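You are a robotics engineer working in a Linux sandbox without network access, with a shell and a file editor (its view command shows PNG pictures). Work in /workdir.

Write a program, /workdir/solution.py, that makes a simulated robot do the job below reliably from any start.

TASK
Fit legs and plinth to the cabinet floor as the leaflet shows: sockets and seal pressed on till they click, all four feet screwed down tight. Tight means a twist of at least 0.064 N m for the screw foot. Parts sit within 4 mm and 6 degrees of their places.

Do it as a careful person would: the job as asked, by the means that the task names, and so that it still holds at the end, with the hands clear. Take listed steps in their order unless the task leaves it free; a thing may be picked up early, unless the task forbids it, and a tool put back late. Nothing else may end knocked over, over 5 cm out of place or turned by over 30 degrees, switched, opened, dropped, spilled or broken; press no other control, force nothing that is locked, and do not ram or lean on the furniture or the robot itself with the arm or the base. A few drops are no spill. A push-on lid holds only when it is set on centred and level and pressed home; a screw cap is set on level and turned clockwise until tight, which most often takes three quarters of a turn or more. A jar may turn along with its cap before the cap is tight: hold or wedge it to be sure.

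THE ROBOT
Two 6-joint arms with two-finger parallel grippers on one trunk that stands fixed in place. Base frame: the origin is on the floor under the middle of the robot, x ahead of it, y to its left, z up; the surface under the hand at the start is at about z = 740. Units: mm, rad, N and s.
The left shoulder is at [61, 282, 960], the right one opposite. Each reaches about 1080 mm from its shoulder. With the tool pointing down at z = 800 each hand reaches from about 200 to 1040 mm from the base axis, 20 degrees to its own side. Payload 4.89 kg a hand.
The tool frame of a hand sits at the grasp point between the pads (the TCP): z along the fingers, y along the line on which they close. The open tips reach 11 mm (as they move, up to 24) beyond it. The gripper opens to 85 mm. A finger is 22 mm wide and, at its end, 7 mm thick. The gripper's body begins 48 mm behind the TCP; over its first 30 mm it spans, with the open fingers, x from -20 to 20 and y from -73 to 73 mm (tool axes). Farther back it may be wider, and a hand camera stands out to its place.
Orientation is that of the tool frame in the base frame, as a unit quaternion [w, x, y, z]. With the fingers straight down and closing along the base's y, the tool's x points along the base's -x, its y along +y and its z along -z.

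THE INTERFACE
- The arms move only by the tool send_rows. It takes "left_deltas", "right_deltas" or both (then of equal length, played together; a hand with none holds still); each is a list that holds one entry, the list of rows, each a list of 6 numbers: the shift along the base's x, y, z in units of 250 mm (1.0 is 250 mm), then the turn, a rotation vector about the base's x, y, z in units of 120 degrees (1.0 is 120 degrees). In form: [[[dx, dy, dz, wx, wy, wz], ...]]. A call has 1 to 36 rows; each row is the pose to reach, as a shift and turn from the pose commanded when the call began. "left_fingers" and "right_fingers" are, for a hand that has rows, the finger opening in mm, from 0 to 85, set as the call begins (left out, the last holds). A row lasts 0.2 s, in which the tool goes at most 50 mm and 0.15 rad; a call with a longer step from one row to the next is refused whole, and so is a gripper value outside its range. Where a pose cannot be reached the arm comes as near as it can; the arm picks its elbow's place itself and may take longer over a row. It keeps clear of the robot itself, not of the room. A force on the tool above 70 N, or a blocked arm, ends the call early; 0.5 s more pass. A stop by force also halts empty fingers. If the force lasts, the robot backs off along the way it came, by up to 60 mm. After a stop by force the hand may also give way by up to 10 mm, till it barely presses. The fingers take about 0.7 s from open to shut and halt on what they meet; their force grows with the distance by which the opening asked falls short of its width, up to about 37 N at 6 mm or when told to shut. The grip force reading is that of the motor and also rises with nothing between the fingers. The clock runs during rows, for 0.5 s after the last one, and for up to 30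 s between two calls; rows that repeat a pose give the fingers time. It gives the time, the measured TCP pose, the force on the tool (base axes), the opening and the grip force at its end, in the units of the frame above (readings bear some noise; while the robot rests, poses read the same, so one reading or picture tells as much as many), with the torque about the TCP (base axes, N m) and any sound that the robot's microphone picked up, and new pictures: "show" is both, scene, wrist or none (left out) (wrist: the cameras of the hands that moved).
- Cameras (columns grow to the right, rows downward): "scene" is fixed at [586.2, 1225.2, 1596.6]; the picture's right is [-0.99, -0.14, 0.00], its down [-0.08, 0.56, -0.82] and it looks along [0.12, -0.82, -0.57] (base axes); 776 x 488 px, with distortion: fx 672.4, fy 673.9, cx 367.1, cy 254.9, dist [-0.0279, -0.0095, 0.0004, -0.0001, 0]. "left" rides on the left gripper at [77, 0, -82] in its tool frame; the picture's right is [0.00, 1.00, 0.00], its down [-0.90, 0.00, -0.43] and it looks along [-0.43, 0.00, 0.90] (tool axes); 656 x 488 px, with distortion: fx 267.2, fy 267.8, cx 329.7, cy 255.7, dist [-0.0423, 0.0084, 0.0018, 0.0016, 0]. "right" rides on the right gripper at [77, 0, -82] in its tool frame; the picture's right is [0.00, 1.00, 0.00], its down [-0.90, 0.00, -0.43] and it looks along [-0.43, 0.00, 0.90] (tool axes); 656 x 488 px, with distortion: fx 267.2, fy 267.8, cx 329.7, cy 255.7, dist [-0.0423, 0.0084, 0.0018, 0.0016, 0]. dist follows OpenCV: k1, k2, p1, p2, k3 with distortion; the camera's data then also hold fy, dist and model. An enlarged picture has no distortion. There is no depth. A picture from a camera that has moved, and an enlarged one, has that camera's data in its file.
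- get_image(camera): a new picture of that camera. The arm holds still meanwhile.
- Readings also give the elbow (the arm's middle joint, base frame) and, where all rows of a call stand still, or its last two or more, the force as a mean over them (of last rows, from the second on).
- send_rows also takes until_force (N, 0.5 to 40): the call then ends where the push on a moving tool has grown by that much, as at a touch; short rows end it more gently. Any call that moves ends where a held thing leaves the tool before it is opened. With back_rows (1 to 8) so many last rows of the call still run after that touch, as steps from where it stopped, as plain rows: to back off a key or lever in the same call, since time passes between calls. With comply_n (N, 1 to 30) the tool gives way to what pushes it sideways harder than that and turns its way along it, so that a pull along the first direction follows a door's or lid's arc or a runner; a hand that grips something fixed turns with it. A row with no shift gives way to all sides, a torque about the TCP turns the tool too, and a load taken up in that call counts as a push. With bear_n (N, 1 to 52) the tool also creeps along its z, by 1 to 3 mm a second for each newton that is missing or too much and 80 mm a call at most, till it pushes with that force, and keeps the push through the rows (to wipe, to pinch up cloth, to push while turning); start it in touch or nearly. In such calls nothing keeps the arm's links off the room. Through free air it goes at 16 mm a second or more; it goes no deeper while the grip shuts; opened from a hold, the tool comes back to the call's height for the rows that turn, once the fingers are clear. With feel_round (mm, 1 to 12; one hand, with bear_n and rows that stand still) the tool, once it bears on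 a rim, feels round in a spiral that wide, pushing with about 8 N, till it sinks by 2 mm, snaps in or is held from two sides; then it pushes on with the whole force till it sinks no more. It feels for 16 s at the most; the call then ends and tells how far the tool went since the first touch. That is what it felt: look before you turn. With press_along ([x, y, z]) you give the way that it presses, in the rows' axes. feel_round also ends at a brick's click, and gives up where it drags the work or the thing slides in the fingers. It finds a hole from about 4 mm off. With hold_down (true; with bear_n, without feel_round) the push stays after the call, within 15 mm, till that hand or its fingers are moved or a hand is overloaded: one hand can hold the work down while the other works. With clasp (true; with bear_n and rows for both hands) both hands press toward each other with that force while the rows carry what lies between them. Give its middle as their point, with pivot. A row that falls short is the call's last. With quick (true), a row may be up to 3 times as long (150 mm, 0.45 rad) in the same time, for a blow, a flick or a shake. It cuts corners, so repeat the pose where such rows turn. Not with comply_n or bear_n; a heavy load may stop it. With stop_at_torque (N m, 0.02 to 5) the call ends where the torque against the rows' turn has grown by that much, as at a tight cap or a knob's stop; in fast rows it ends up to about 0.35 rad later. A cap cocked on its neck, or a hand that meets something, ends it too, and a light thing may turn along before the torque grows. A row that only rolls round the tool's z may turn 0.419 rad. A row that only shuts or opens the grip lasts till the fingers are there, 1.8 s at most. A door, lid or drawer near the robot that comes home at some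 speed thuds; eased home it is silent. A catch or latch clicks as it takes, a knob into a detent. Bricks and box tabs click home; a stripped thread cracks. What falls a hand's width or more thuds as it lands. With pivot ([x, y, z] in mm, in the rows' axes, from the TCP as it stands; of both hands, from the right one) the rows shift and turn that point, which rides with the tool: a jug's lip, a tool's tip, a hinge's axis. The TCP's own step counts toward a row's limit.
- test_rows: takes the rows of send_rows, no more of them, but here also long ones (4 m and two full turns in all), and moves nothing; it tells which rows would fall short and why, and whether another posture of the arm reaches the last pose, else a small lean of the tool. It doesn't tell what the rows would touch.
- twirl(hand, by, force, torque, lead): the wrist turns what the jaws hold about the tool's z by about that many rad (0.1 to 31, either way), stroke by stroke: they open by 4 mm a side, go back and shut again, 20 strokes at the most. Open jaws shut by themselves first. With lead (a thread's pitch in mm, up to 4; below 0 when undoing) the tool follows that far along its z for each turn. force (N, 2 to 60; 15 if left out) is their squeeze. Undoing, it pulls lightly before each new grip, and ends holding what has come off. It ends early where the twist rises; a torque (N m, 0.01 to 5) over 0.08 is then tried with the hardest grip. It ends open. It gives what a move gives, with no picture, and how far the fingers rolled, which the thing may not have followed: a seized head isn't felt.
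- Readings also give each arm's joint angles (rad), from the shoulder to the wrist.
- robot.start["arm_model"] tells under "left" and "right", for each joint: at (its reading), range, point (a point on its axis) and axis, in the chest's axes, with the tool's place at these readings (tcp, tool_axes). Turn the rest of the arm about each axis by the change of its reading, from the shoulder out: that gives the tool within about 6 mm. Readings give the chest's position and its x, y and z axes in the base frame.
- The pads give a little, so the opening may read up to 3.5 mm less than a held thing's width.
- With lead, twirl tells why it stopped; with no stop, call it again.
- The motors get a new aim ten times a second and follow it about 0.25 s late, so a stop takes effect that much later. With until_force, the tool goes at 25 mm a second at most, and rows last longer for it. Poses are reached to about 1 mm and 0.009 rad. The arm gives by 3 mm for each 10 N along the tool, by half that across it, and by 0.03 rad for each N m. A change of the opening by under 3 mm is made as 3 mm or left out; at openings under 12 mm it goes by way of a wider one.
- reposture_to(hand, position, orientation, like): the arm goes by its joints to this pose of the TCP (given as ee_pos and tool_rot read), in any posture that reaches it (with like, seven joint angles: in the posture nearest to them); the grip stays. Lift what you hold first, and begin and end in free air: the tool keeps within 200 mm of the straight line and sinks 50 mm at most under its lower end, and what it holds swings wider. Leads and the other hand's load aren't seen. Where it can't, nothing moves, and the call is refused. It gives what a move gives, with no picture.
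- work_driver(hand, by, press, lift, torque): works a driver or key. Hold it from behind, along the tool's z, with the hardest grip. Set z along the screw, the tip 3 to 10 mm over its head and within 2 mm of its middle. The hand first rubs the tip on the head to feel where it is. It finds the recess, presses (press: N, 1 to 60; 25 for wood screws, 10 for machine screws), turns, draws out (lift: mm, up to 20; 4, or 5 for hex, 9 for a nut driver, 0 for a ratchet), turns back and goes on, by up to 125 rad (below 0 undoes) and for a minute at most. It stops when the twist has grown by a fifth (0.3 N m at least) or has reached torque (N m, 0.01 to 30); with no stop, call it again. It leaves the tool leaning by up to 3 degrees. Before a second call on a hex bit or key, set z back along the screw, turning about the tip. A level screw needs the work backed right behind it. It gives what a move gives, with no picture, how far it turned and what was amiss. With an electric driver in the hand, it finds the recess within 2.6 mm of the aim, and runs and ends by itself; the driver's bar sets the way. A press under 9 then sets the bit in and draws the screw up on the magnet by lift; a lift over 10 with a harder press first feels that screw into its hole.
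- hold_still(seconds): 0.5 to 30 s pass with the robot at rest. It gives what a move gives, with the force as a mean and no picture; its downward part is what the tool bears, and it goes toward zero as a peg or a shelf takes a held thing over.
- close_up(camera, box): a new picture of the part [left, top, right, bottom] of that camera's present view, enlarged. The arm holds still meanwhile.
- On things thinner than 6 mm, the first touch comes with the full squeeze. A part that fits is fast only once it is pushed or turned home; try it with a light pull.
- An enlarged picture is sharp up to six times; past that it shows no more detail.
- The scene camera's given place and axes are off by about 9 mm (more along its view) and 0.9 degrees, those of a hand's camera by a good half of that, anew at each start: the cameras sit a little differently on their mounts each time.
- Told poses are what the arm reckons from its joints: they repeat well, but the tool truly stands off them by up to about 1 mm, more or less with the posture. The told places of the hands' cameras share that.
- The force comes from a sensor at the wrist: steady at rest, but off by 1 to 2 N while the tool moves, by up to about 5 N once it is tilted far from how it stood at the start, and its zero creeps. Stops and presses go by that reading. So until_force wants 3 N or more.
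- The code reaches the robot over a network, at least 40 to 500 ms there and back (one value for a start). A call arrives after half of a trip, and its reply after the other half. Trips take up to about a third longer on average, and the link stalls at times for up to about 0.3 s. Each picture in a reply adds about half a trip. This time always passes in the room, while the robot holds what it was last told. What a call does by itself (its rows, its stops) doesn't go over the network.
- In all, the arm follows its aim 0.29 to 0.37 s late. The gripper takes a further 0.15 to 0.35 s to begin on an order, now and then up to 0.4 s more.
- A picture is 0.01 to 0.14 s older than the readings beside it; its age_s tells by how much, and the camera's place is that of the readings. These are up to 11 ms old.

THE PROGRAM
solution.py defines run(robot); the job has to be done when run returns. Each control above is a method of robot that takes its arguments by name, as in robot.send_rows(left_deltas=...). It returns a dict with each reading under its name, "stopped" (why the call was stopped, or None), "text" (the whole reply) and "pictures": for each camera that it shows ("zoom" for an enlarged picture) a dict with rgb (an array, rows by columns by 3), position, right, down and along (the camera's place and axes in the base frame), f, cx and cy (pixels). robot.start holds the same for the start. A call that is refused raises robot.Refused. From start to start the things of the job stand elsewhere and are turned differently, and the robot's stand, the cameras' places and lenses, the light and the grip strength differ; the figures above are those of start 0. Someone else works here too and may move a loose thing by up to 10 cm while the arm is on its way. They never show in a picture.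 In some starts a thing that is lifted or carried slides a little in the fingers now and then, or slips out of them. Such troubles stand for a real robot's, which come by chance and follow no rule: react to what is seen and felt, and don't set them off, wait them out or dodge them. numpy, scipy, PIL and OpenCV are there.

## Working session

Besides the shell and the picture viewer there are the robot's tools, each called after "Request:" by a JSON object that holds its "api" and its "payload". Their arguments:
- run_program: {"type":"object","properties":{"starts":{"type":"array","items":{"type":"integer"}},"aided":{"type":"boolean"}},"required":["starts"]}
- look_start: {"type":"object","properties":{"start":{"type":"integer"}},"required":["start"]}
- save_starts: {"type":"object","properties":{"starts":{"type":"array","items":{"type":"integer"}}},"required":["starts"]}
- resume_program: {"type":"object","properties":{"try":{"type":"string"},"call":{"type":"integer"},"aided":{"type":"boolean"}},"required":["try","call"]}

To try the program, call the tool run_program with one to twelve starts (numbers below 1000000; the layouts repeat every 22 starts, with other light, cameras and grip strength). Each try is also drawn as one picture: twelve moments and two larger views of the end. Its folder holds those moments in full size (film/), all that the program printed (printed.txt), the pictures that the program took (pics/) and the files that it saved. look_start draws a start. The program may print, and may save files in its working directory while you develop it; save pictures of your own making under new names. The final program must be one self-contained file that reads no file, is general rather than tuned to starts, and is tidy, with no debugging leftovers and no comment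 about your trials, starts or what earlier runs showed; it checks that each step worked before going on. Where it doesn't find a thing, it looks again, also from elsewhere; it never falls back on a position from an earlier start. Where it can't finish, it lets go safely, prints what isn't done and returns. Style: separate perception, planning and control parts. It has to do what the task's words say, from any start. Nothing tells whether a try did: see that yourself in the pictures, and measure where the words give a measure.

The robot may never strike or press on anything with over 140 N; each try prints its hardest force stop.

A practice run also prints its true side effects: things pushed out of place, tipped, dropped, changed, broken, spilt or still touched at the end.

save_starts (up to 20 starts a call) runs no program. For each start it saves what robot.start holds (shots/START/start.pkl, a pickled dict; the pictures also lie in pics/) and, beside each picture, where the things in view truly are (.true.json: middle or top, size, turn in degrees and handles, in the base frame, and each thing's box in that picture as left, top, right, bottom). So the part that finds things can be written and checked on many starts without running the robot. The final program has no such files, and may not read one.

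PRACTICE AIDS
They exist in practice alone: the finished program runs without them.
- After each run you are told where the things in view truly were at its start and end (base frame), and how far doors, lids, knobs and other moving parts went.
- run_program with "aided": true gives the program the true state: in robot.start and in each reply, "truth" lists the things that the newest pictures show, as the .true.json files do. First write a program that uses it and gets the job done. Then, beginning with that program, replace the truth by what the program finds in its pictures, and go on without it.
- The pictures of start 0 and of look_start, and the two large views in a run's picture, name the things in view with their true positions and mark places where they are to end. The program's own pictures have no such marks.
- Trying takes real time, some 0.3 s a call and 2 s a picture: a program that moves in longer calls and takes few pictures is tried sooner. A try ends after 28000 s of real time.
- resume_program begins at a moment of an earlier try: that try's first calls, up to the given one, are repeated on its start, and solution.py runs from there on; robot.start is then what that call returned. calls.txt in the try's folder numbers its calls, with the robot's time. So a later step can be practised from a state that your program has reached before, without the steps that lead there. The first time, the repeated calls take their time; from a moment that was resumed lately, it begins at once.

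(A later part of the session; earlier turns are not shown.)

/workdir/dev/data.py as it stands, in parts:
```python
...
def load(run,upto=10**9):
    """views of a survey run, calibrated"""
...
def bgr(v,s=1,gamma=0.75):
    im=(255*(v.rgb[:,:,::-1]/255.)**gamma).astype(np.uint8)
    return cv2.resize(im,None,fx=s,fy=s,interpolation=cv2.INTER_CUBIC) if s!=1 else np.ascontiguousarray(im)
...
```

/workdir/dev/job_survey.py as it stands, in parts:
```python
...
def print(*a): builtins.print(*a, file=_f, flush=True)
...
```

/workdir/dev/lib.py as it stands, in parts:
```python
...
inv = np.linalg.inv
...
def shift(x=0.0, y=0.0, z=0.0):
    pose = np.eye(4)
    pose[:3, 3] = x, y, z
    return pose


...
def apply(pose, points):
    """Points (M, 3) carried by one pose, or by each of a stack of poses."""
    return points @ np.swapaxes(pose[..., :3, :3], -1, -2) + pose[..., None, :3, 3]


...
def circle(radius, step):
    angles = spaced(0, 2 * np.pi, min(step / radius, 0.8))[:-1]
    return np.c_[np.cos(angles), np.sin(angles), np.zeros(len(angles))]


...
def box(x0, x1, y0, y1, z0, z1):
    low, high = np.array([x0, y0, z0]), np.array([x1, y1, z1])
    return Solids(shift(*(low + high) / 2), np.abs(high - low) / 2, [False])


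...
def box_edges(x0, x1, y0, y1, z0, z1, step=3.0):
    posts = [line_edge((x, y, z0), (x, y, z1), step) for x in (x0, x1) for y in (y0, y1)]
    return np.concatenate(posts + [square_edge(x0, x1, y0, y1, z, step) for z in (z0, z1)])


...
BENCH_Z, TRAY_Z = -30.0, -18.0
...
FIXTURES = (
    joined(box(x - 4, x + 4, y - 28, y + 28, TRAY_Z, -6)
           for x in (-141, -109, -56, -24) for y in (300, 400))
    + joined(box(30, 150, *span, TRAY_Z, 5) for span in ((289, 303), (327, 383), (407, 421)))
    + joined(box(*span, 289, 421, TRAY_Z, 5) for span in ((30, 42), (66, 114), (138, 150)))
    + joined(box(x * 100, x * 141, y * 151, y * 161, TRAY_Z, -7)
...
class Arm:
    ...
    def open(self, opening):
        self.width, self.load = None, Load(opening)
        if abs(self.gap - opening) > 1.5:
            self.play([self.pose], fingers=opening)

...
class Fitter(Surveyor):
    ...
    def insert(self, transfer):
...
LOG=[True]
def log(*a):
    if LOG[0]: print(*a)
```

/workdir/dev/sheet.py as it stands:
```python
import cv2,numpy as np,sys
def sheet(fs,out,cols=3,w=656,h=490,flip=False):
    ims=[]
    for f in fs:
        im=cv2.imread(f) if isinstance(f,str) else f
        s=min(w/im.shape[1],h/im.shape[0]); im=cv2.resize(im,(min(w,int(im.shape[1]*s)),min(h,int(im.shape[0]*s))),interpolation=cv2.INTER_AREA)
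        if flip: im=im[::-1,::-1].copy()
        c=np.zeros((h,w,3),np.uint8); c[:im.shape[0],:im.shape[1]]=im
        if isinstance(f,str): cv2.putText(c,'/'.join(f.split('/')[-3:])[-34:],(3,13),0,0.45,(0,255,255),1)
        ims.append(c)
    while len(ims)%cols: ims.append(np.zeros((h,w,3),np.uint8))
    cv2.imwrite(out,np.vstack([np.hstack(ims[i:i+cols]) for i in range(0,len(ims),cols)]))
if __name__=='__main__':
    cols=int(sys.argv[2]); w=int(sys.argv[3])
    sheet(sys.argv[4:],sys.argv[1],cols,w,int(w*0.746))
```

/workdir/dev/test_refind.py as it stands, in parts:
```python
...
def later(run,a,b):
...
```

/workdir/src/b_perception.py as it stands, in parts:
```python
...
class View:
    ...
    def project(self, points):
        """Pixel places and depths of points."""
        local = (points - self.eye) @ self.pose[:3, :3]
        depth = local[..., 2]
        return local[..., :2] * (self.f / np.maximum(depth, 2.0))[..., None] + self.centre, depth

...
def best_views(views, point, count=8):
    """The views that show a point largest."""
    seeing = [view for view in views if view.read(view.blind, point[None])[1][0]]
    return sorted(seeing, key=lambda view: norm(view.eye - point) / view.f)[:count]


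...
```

```bash
cd /workdir && python3 - <<'E'
import pickle,numpy as np,glob
for run in sorted(glob.glob('runs/018_start*')):
    L=pickle.load(open(f'{run}/log.pkl','rb')); seq={}; clock=0
    for n,(nm,k,r) in enumerate(L):
        clock=r.get('clock',clock)
        for t in r.get('truth',[]):
            c=t['centre']
            if t['name']=='plinth clip' and abs(c[2]-812)<3 and abs(t['yaw']+90)<15:
                s=seq.setdefault(round(c[1]/100+.3),[])
                if not s or s[-1][1]!=t['yaw']: s.append((round(clock),t['yaw']))
    print(run[-2:],list(seq.values()))
E
for s in 64 65; do grep -A12 "^plinth clip" runs/018_start$s/dev.txt | grep -v "! \[" | cut -c1-100; done
```

```text
56 [[(801, -87.0)], [(928, -90.0), (1694, -89.0)]]
57 [[(600, -92.0)], [(660, -90.0), (930, -89.0), (1188, -90.0), (1432, -89.0)]]
58 [[(662, -90.0), (847, -91.0), (1620, -92.0), (1684, -91.0)], [(798, -92.0)]]
59 [[(627, -88.0)], [(681, -89.0), (1443, -88.0)]]
60 [[(613, -90.0), (1260, -91.0), (1493, -90.0)], [(740, -89.0), (1493, -90.0), (1494, -89.0)]]
61 []
62 [[(704, -90.0), (1542, -91.0), (1684, -90.0), (1686, -89.0)], [(901, -88.0), (1179, -89.0), (1686, -88.0)]]
63 [[(629, -90.0), (1210, -91.0)], [(682, -90.0), (1210, -91.0), (1448, -90.0), (1531, -91.0)]]
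64 [[(956, -92.0), (1166, -91.0), (1218, -92.0), (1884, -93.0), (1902, -90.0), (1905, -89.0), (1907, -88.0), (1924, -87.0), (1942, -88.0), (1945, -86.0)], [(1026, -91.0), (1610, -92.0), (1902, -90.0), (1907, -89.0), (1945, -88.0), (1953, -87.0)]]
65 [[(621, -93.0)], [(676, -91.0), (1413, -90.0), (1474, -92.0)]]
66 [[(656, -90.0)], [(706, -90.0)]]
68 [[(686, -92.0)], [(805, -87.0), (1008, -88.0)]]
plinth clip 0 [892 s]: right from [ 867. -306.  764.] tilt 0 cost 3.5 
  inspect q 0.84/174 d[ 0.3 -0.3  0.6] r[-0.3  0.7 -0.7]
  at grasp [ 0.4 -0.   0.3]
  lifted 40.8 [-0.7  0.1  0. ]
  in hand q 0.80/123 d[-0.9  0.2 -0. ] r[ 0.4 -0.4 -0.7]
  in hand q 0.87/123 d[1.4 1.  0.6] r[ 0.2 -0.4 -1.6]
  host q 0.71/67 d[-0.6  1.   0.5] r[-0.  0.  0.]
  touch h -1.0 [ 0.2 -0.1] [-0.3  0.2  2.3]
  inspect q 0.86/128 d[-0.3 -0.4  1.3] r[-0.6  0.1 -2.1]
  off seat d[-0.9  0.7  1.3] r[-0.6  0.1 -2.1]
plinth clip 1 [959 s]: left from [785. 192. 763.] tilt 0 cost 3.9 
  inspect q 0.85/175 d[-0.2 -0.3  0.1] r[ 0. -0. -1.]
  at grasp [-0.5  0.1 -0.2]
  lifted 40.8 [-0.7 -0.6 -0.9]
  in hand q 0.87/118 d[-1.  -0.9 -0.3] r[ 0.2 -0.7 -1.8]
  in hand q 0.85/120 d[1.1 1.2 0.1] r[ 0.1 -0.1 -0.2]
  host q 0.77/80 d[-1.4  1.   0.3] r[ 0. -0.  0.]
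  touch h -0.1 [ 0.6 -0.1] [-0.5 -0.1  0.9]
  inspect q 0.81/138 d[ 0.1 -0.6  0.5] r[-0.3 -0.  -1.7]
  off seat d[-1.3  0.3  0.5] r[-0.3 -0.  -1.7]
screw foot 0 [1030 s]: right from [ 690. -239.  769.] tilt 0 cost 0.0 
  inspect q 0.77/103 d[0.5 0.4 0.4] r[-0.2  0.1  0. ]
plinth clip 0 [569 s]: right from [ 942. -204.  762.] tilt 10 cost 4.0 
  inspect q 0.86/157 d[ 0.3 -0.8  0.3] r[-0.2  0.2 -0.2]
  at grasp [ 0.3 -0.8  0. ]
  lifted 42.0 [-0.1 -0.4 -1.5]
  in hand q 0.85/146 d[-0.1  0.2  0.3] r[-0.4 -0.3 -0.5]
  in hand q 0.88/145 d[ 0.8 -0.1 -0.1] r[-0.2 -0.2 -0.2]
  host q 0.88/106 d[-0.5  2.2 -0.1] r[ 0.1 -0.1  0. ]
  touch h -2.5 [0.4 0.2] [-0.1 -0.2  0.2]
  inspect q 0.83/105 d[ 0.1 -0.2 -1. ] r[-0.2  0.2 -3.3]
  off seat d[-0.5  1.9 -1. ] r[-0.2  0.2 -3.3]
plinth clip 1 [624 s]: left from [619. 186. 759.] tilt 10 cost 4.3 
  inspect q 0.88/174 d[-0.2 -0.3  0.1] r[ 0.5  0.5 -1.3]
  at grasp [-0.6 -0.5 -0.2]
  lifted 40.7 [ 0.5 -0.5 -1.4]
  in hand q 0.84/149 d[ 0.  -2.1 -0.4] r[0.7 0.4 0.3]
  in hand q 0.85/161 d[0.3 1.4 0.2] r[ 0.2  0.  -1.2]
  host q 0.79/43 d[-0.4  1.9  0.1] r[ 0.  0. -0.]
  touch h 0.5 [ 0.1 -0.1] [-0.5 -0.   0.2]
  inspect q 0.88/76 d[-0.6 -0.2  0.5] r[0.2 0.1 0.1]
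  off seat d[-1.   1.7  0.5] r[0.2 0.1 0.1]
screw foot 0 [679 s]: right from [ 637. -133.  767.] tilt 0 cost 0.0 
  inspect q 0.68/104 d[ 0.1  1.1 -0.1] r[ 0.  -0.5  0. ]
```

```bash
cd /workdir && sed -n '/^plinth seal 0 \[1758/,$p' runs/018_start56/dev.txt | grep -v '! \["stopped' | cut -c1-130; python3 - <<'E'
import pickle
L=pickle.load(open('/workdir/runs/018_start56/log.pkl','rb')); last=None
for n,(nm,k,r) in enumerate(L[680:],680):
    for t in r.get('truth',[]):
        if 'seal' in t['name'] and t!=last: print(n,t); last=t
E
ls runs/018_start56/*seal.jpg; python3 dev/sheet.py /tmp/o.png 2 650 $(ls runs/018_start56/*look_seal.jpg | sed -n '2,3p') $(ls runs/018_start56/pics/*_left.png | tail -3 | head -2)
```

```text
plinth seal 0 [1758 s]: left from [ 831. -259.  759.] tilt 40 cost 6.4 
  inspect q 0.69/144 d[0.1 0.9 0.2] r[-0.1 -0.5  0. ]
  at grasp [-9.4 -0.6 13.8]
  gap 40.7
TROUBLE the hand did not get hold of the plinth seal 1785.5
  search [ 832. -258.  759.] ['plinth seal']
  found plinth seal [ 816.8 -259.3  759. ] lean 1 q 0.59
plinth seal 0 [1814 s]: left from [ 817. -259.  759.] tilt 40 cost 5.7 
  inspect q 0.74/144 d[-0.1  1.1 -0.1] r[-0.2  0.3  0.1]
  at grasp [-10.6  -0.2  14.3]
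  gap 40.7
TROUBLE the hand did not get hold of the plinth seal 1841.2
  search [ 817. -258.  759.] ['plinth seal']
  found plinth seal [ 809.  -259.3  759. ] lean 0 q 0.62
plinth seal 0 [1869 s]: left from [ 809. -259.  759.] tilt 30 cost 5.3 
  inspect q 0.82/150 d[0.  0.7 0. ] r[-0.1 -0.2  0.3]
  at grasp [-6.8 -0.4 13.9]
  gap 40.7
TROUBLE the hand did not get hold of the plinth seal 1895.2
  search [ 809. -259.  759.] ['plinth seal']
  found plinth seal [ 809.7 -259.4  759.2] lean 1 q 0.61
plinth seal 0 [1922 s]: left from [ 810. -259.  759.] tilt 30 cost 5.3 
  inspect q 0.71/181 d[-0.   1.  -0.5] r[-0.1  0.2  0.3]
  at grasp [-6.5 -0.9 13.9]
  gap 40.7
TROUBLE the hand did not get hold of the plinth seal 1947.7
  search [ 810. -258.  759.] ['plinth seal']
  found plinth seal [ 764.  -260.   759.1] lean 1 q 0.80
plinth seal 0 [1974 s]: left from [ 764. -260.  759.] tilt 30 cost 3.6 
  inspect q 0.98/140 d[-0.   0.6 -0.2] r[-0.1  0.1  0.3]
  at grasp [-6.8 -0.7 14.1]
  gap 40.7
TROUBLE the hand did not get hold of the plinth seal 2000.2
  search [ 764. -259.  759.] ['plinth seal']
  found plinth seal [ 763.8 -260.2  758.9] lean 1 q 0.79
plinth seal 0 [2027 s]: left from [ 764. -260.  759.] tilt 30 cost 3.6 
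  inspect q 0.98/140 d[-0.   0.7  0.1] r[-0.1  0.1  0.3]
  at grasp [-7.1 -0.2 13.9]
  gap 40.7
TROUBLE the hand did not get hold of the plinth seal 2052.8
680 {'name': 'plinth seal', 'centre': [795.0, -285.0, 766.0], 'size': [300.0, 23.0, 14.0], 'yaw': 0.0, 'tilt': 2, 'foot_top_z': [759.0, 774.0]}
681 {'name': 'plinth seal', 'centre': [795.0, -285.0, 811.0], 'size': [300.0, 23.0, 14.0], 'yaw': 0.0, 'tilt': 2, 'foot_top_z': [803.0, 818.0]}
683 {'name': 'plinth seal', 'centre': [765.0, -260.0, 759.0], 'size': [300.0, 23.0, 14.0], 'yaw': 1.0, 'tilt': 0, 'foot_top_z': [752.0, 766.0]}
runs/018_start56/s097_look_seal.jpg
runs/018_start56/s098_hand_seal.jpg
runs/018_start56/s099_look_seal.jpg
runs/018_start56/s100_look_seal.jpg
runs/018_start56/s101_look_seal.jpg
runs/018_start56/s102_look_seal.jpg
runs/018_start56/s103_look_seal.jpg
runs/018_start56/s104_look_seal.jpg
```

View /tmp/o.png

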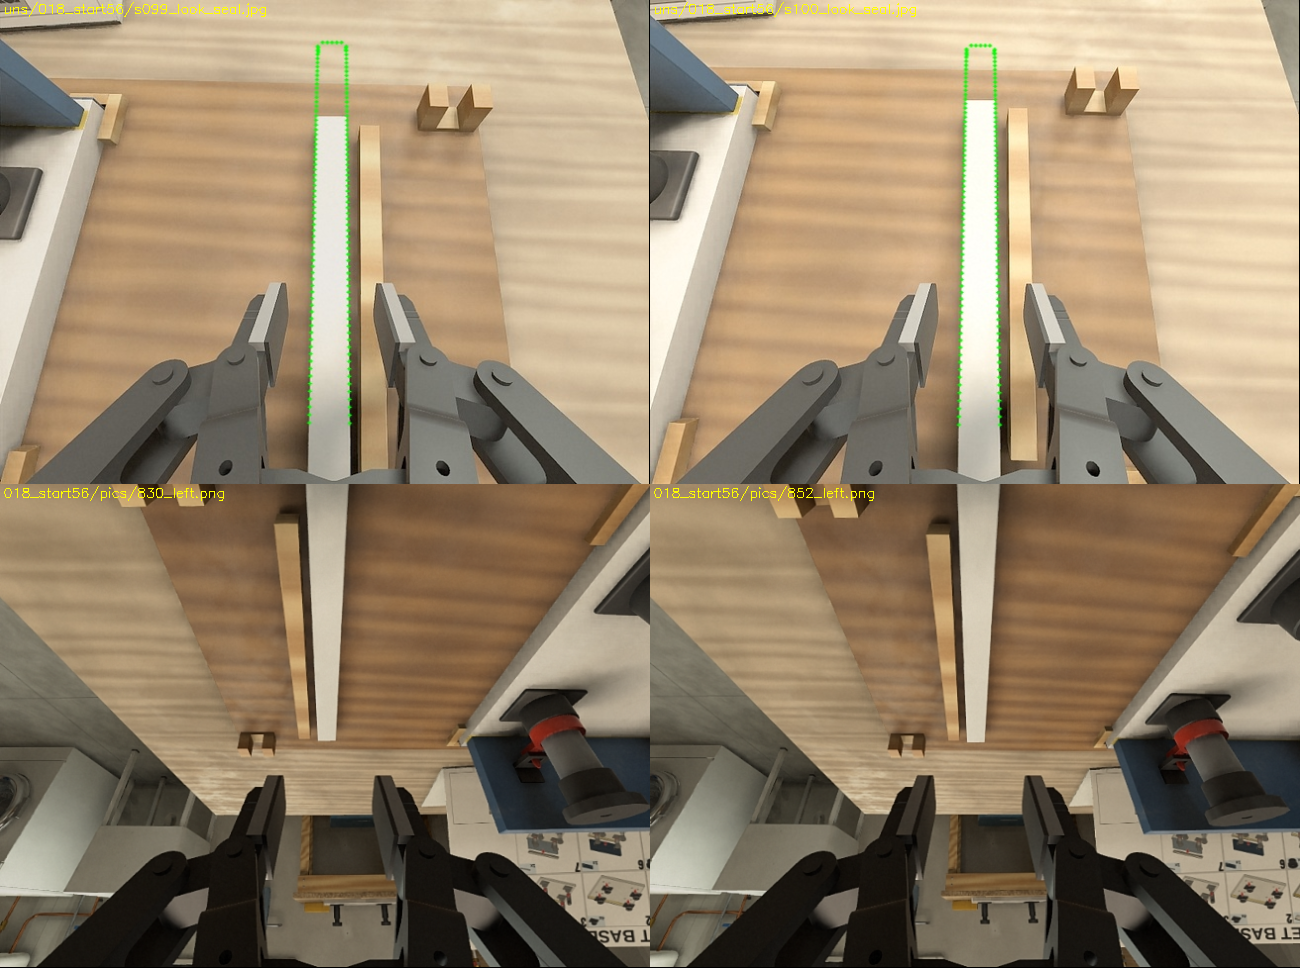

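```bash
cd /workdir && cat > /tmp/t12.py <<'E'
import sys; sys.path.insert(0,'/workdir/dev')
from data import *
lib.LOG[0]=False
import re
for run in sorted(glob.glob('runs/01[568]_start*')):
    if not os.path.exists(run+'/log.pkl'): continue
    L=pickle.load(open(run+'/log.pkl','rb')); pos={}; seal=board=None; out=[]
    for n,(nm,k,r) in enumerate(L):
        if 'left_ee_pos' in r:
            for s in('left','right'):
                p=shift(*r[s+'_ee_pos']); p[:3,:3]=Rotation.from_quat(np.roll(r[s+'_tool_rot'],-1)).as_matrix(); pos[s]=p
        for t in r.get('truth',[]):
            if t['name']=='plinth seal' and nm=='close_up': seal=(np.array(t['centre']),dict(pos),n)
            if t['name']=='plinth board' and nm=='close_up': board=np.array(t['centre'])
        if 'bear_n' in k and seal and seal[0][2]>885 and board is not None:
            s='left' if 'left_deltas' in k else 'right'
            c=apply(prev[s]@inv(seal[1][s]),seal[0][None])[0]
            snapped=any('snap' in L[m][2].get('text','') for m in range(n,min(n+6,len(L))))
            print(run[-11:],s,'seal-board y %.1f'%(c[1]-board[1]),'x %.1f'%(c[0]-board[0]-14),'snap' if snapped else 'NO',[l.strip() for l in open(run+'/dev.txt') if 'host q' in l][-1]); break
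        prev=dict(pos)
E
python3 /tmp/t12.py; cat > /tmp/t13.py <<'E'
import sys; sys.argv=sys.argv[:1]; sys.path.insert(0,'/workdir/dev')
from test_refind import *
first,views,floor,R=later('runs/018_start56',684,860)
ims=[]
fix=FIXTURES+box(-110,110,-361,-349,TRAY_Z,0)
for v in best_views(views,apply(floor,np.array([[0,-355,0.]]))[0],30)[3::5][:4]:
    im=bgr(v,2)
    for fr,h,_ in fix:
        e=box_edges(-h[0],h[0],-h[1],h[1],-h[2],h[2],3)[:,:3]; uv,d=v.project(apply(floor@fr,e))
        for u in uv[d>20]: cv2.circle(im,tuple(np.rint((u*2+.5)*16).clip(-1e6,1e6).astype(int)),10,(0,255,0),-1,cv2.LINE_AA,4)
    ims.append(cv2.resize(im,None,fx=.7,fy=.7,interpolation=cv2.INTER_AREA))
cv2.imwrite('/tmp/o.png',np.vstack([np.hstack(ims[:2]),np.hstack(ims[2:4])]))
E
python3 /tmp/t13.py
```

```text
015_start22 right seal-board y 0.3 x 1.2 snap host q 0.73/260 d[0.5 1.4 0.2] r[0.  0.  0.1]
015_start23 left seal-board y -0.4 x 0.2 snap host q 0.75/104 d[-0.6 -0.5 -0.1] r[-0.   0.  -0.4]
015_start31 right seal-board y -3.3 x -3.5 NO host q 0.64/66 d[-3.7 -0.5  0.1] r[-0.  -0.  -0.3]
016_start44 right seal-board y 0.7 x 0.5 snap host q 0.70/257 d[-2.2  1.8 -1. ] r[-0.1 -0.1  0.2]
016_start45 left seal-board y -0.4 x -0.6 snap host q 0.69/140 d[ 0.4 -0.5  0.2] r[0.  0.1 0.1]
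016_start47 left seal-board y 0.2 x 0.2 snap host q 0.64/271 d[-2.7  1.6 -0.2] r[-0.   0.1  0.3]
016_start49 right seal-board y -0.3 x 1.1 snap host q 0.74/428 d[-1.6 -0.3 -0.1] r[ 0.1  0.  -0.2]
016_start51 left seal-board y -1.8 x -0.2 snap host q 0.84/84 d[-1.4  0.1 -0.5] r[-0. -0. -0.]
016_start53 right seal-board y -1.5 x -1.0 snap host q 0.42/120 d[-1.9 -0.5  0. ] r[-0.1 -0.1 -0.5]
018_start57 right seal-board y 0.1 x 1.0 snap host q 0.75/324 d[-0.7  1.1  0.7] r[ 0.2  0.  -0.1]
018_start58 left seal-board y -2.4 x 0.1 snap host q 0.68/295 d[ 1.5 -1.3 -0.6] r[ 0.1 -0.3 -0.6]
018_start59 right seal-board y -9.1 x 0.9 NO host q 0.53/493 d[-1.4 -1.6  0.6] r[ 0.1  0.  -0.1]
018_start60 left seal-board y -0.8 x 0.2 snap host q 0.74/463 d[ 1.8  0.4 -0.1] r[-0.2 -0.2 -0.5]
018_start62 left seal-board y 0.2 x 0.1 snap host q 0.83/312 d[ 1.3  0.9 -0.5] r[ 0.1 -0.  -0.6]
018_start63 left seal-board y -0.0 x -0.9 snap host q 0.47/310 d[-1.2 -1.  -0.2] r[ 0.  -0.1 -0.1]
018_start64 right seal-board y 0.8 x 1.8 snap host q 0.62/238 d[-2.5  1.7  0.4] r[ 0.1  0.  -0.3]
018_start65 left seal-board y -1.3 x -0.6 snap host q 0.61/337 d[-0.7 -2.5 -0.2] r[ 0.  -0.  -0.1]
018_start66 right seal-board y 1.3 x -0.1 snap host q 0.70/363 d[-2.4  0.8  0.2] r[ 0.1  0.  -0.1]
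018_start68 left seal-board y 0.3 x -0.1 snap host q 0.78/320 d[-1.5  0.8 -0.2] r[-0.   0.  -0.3]
```

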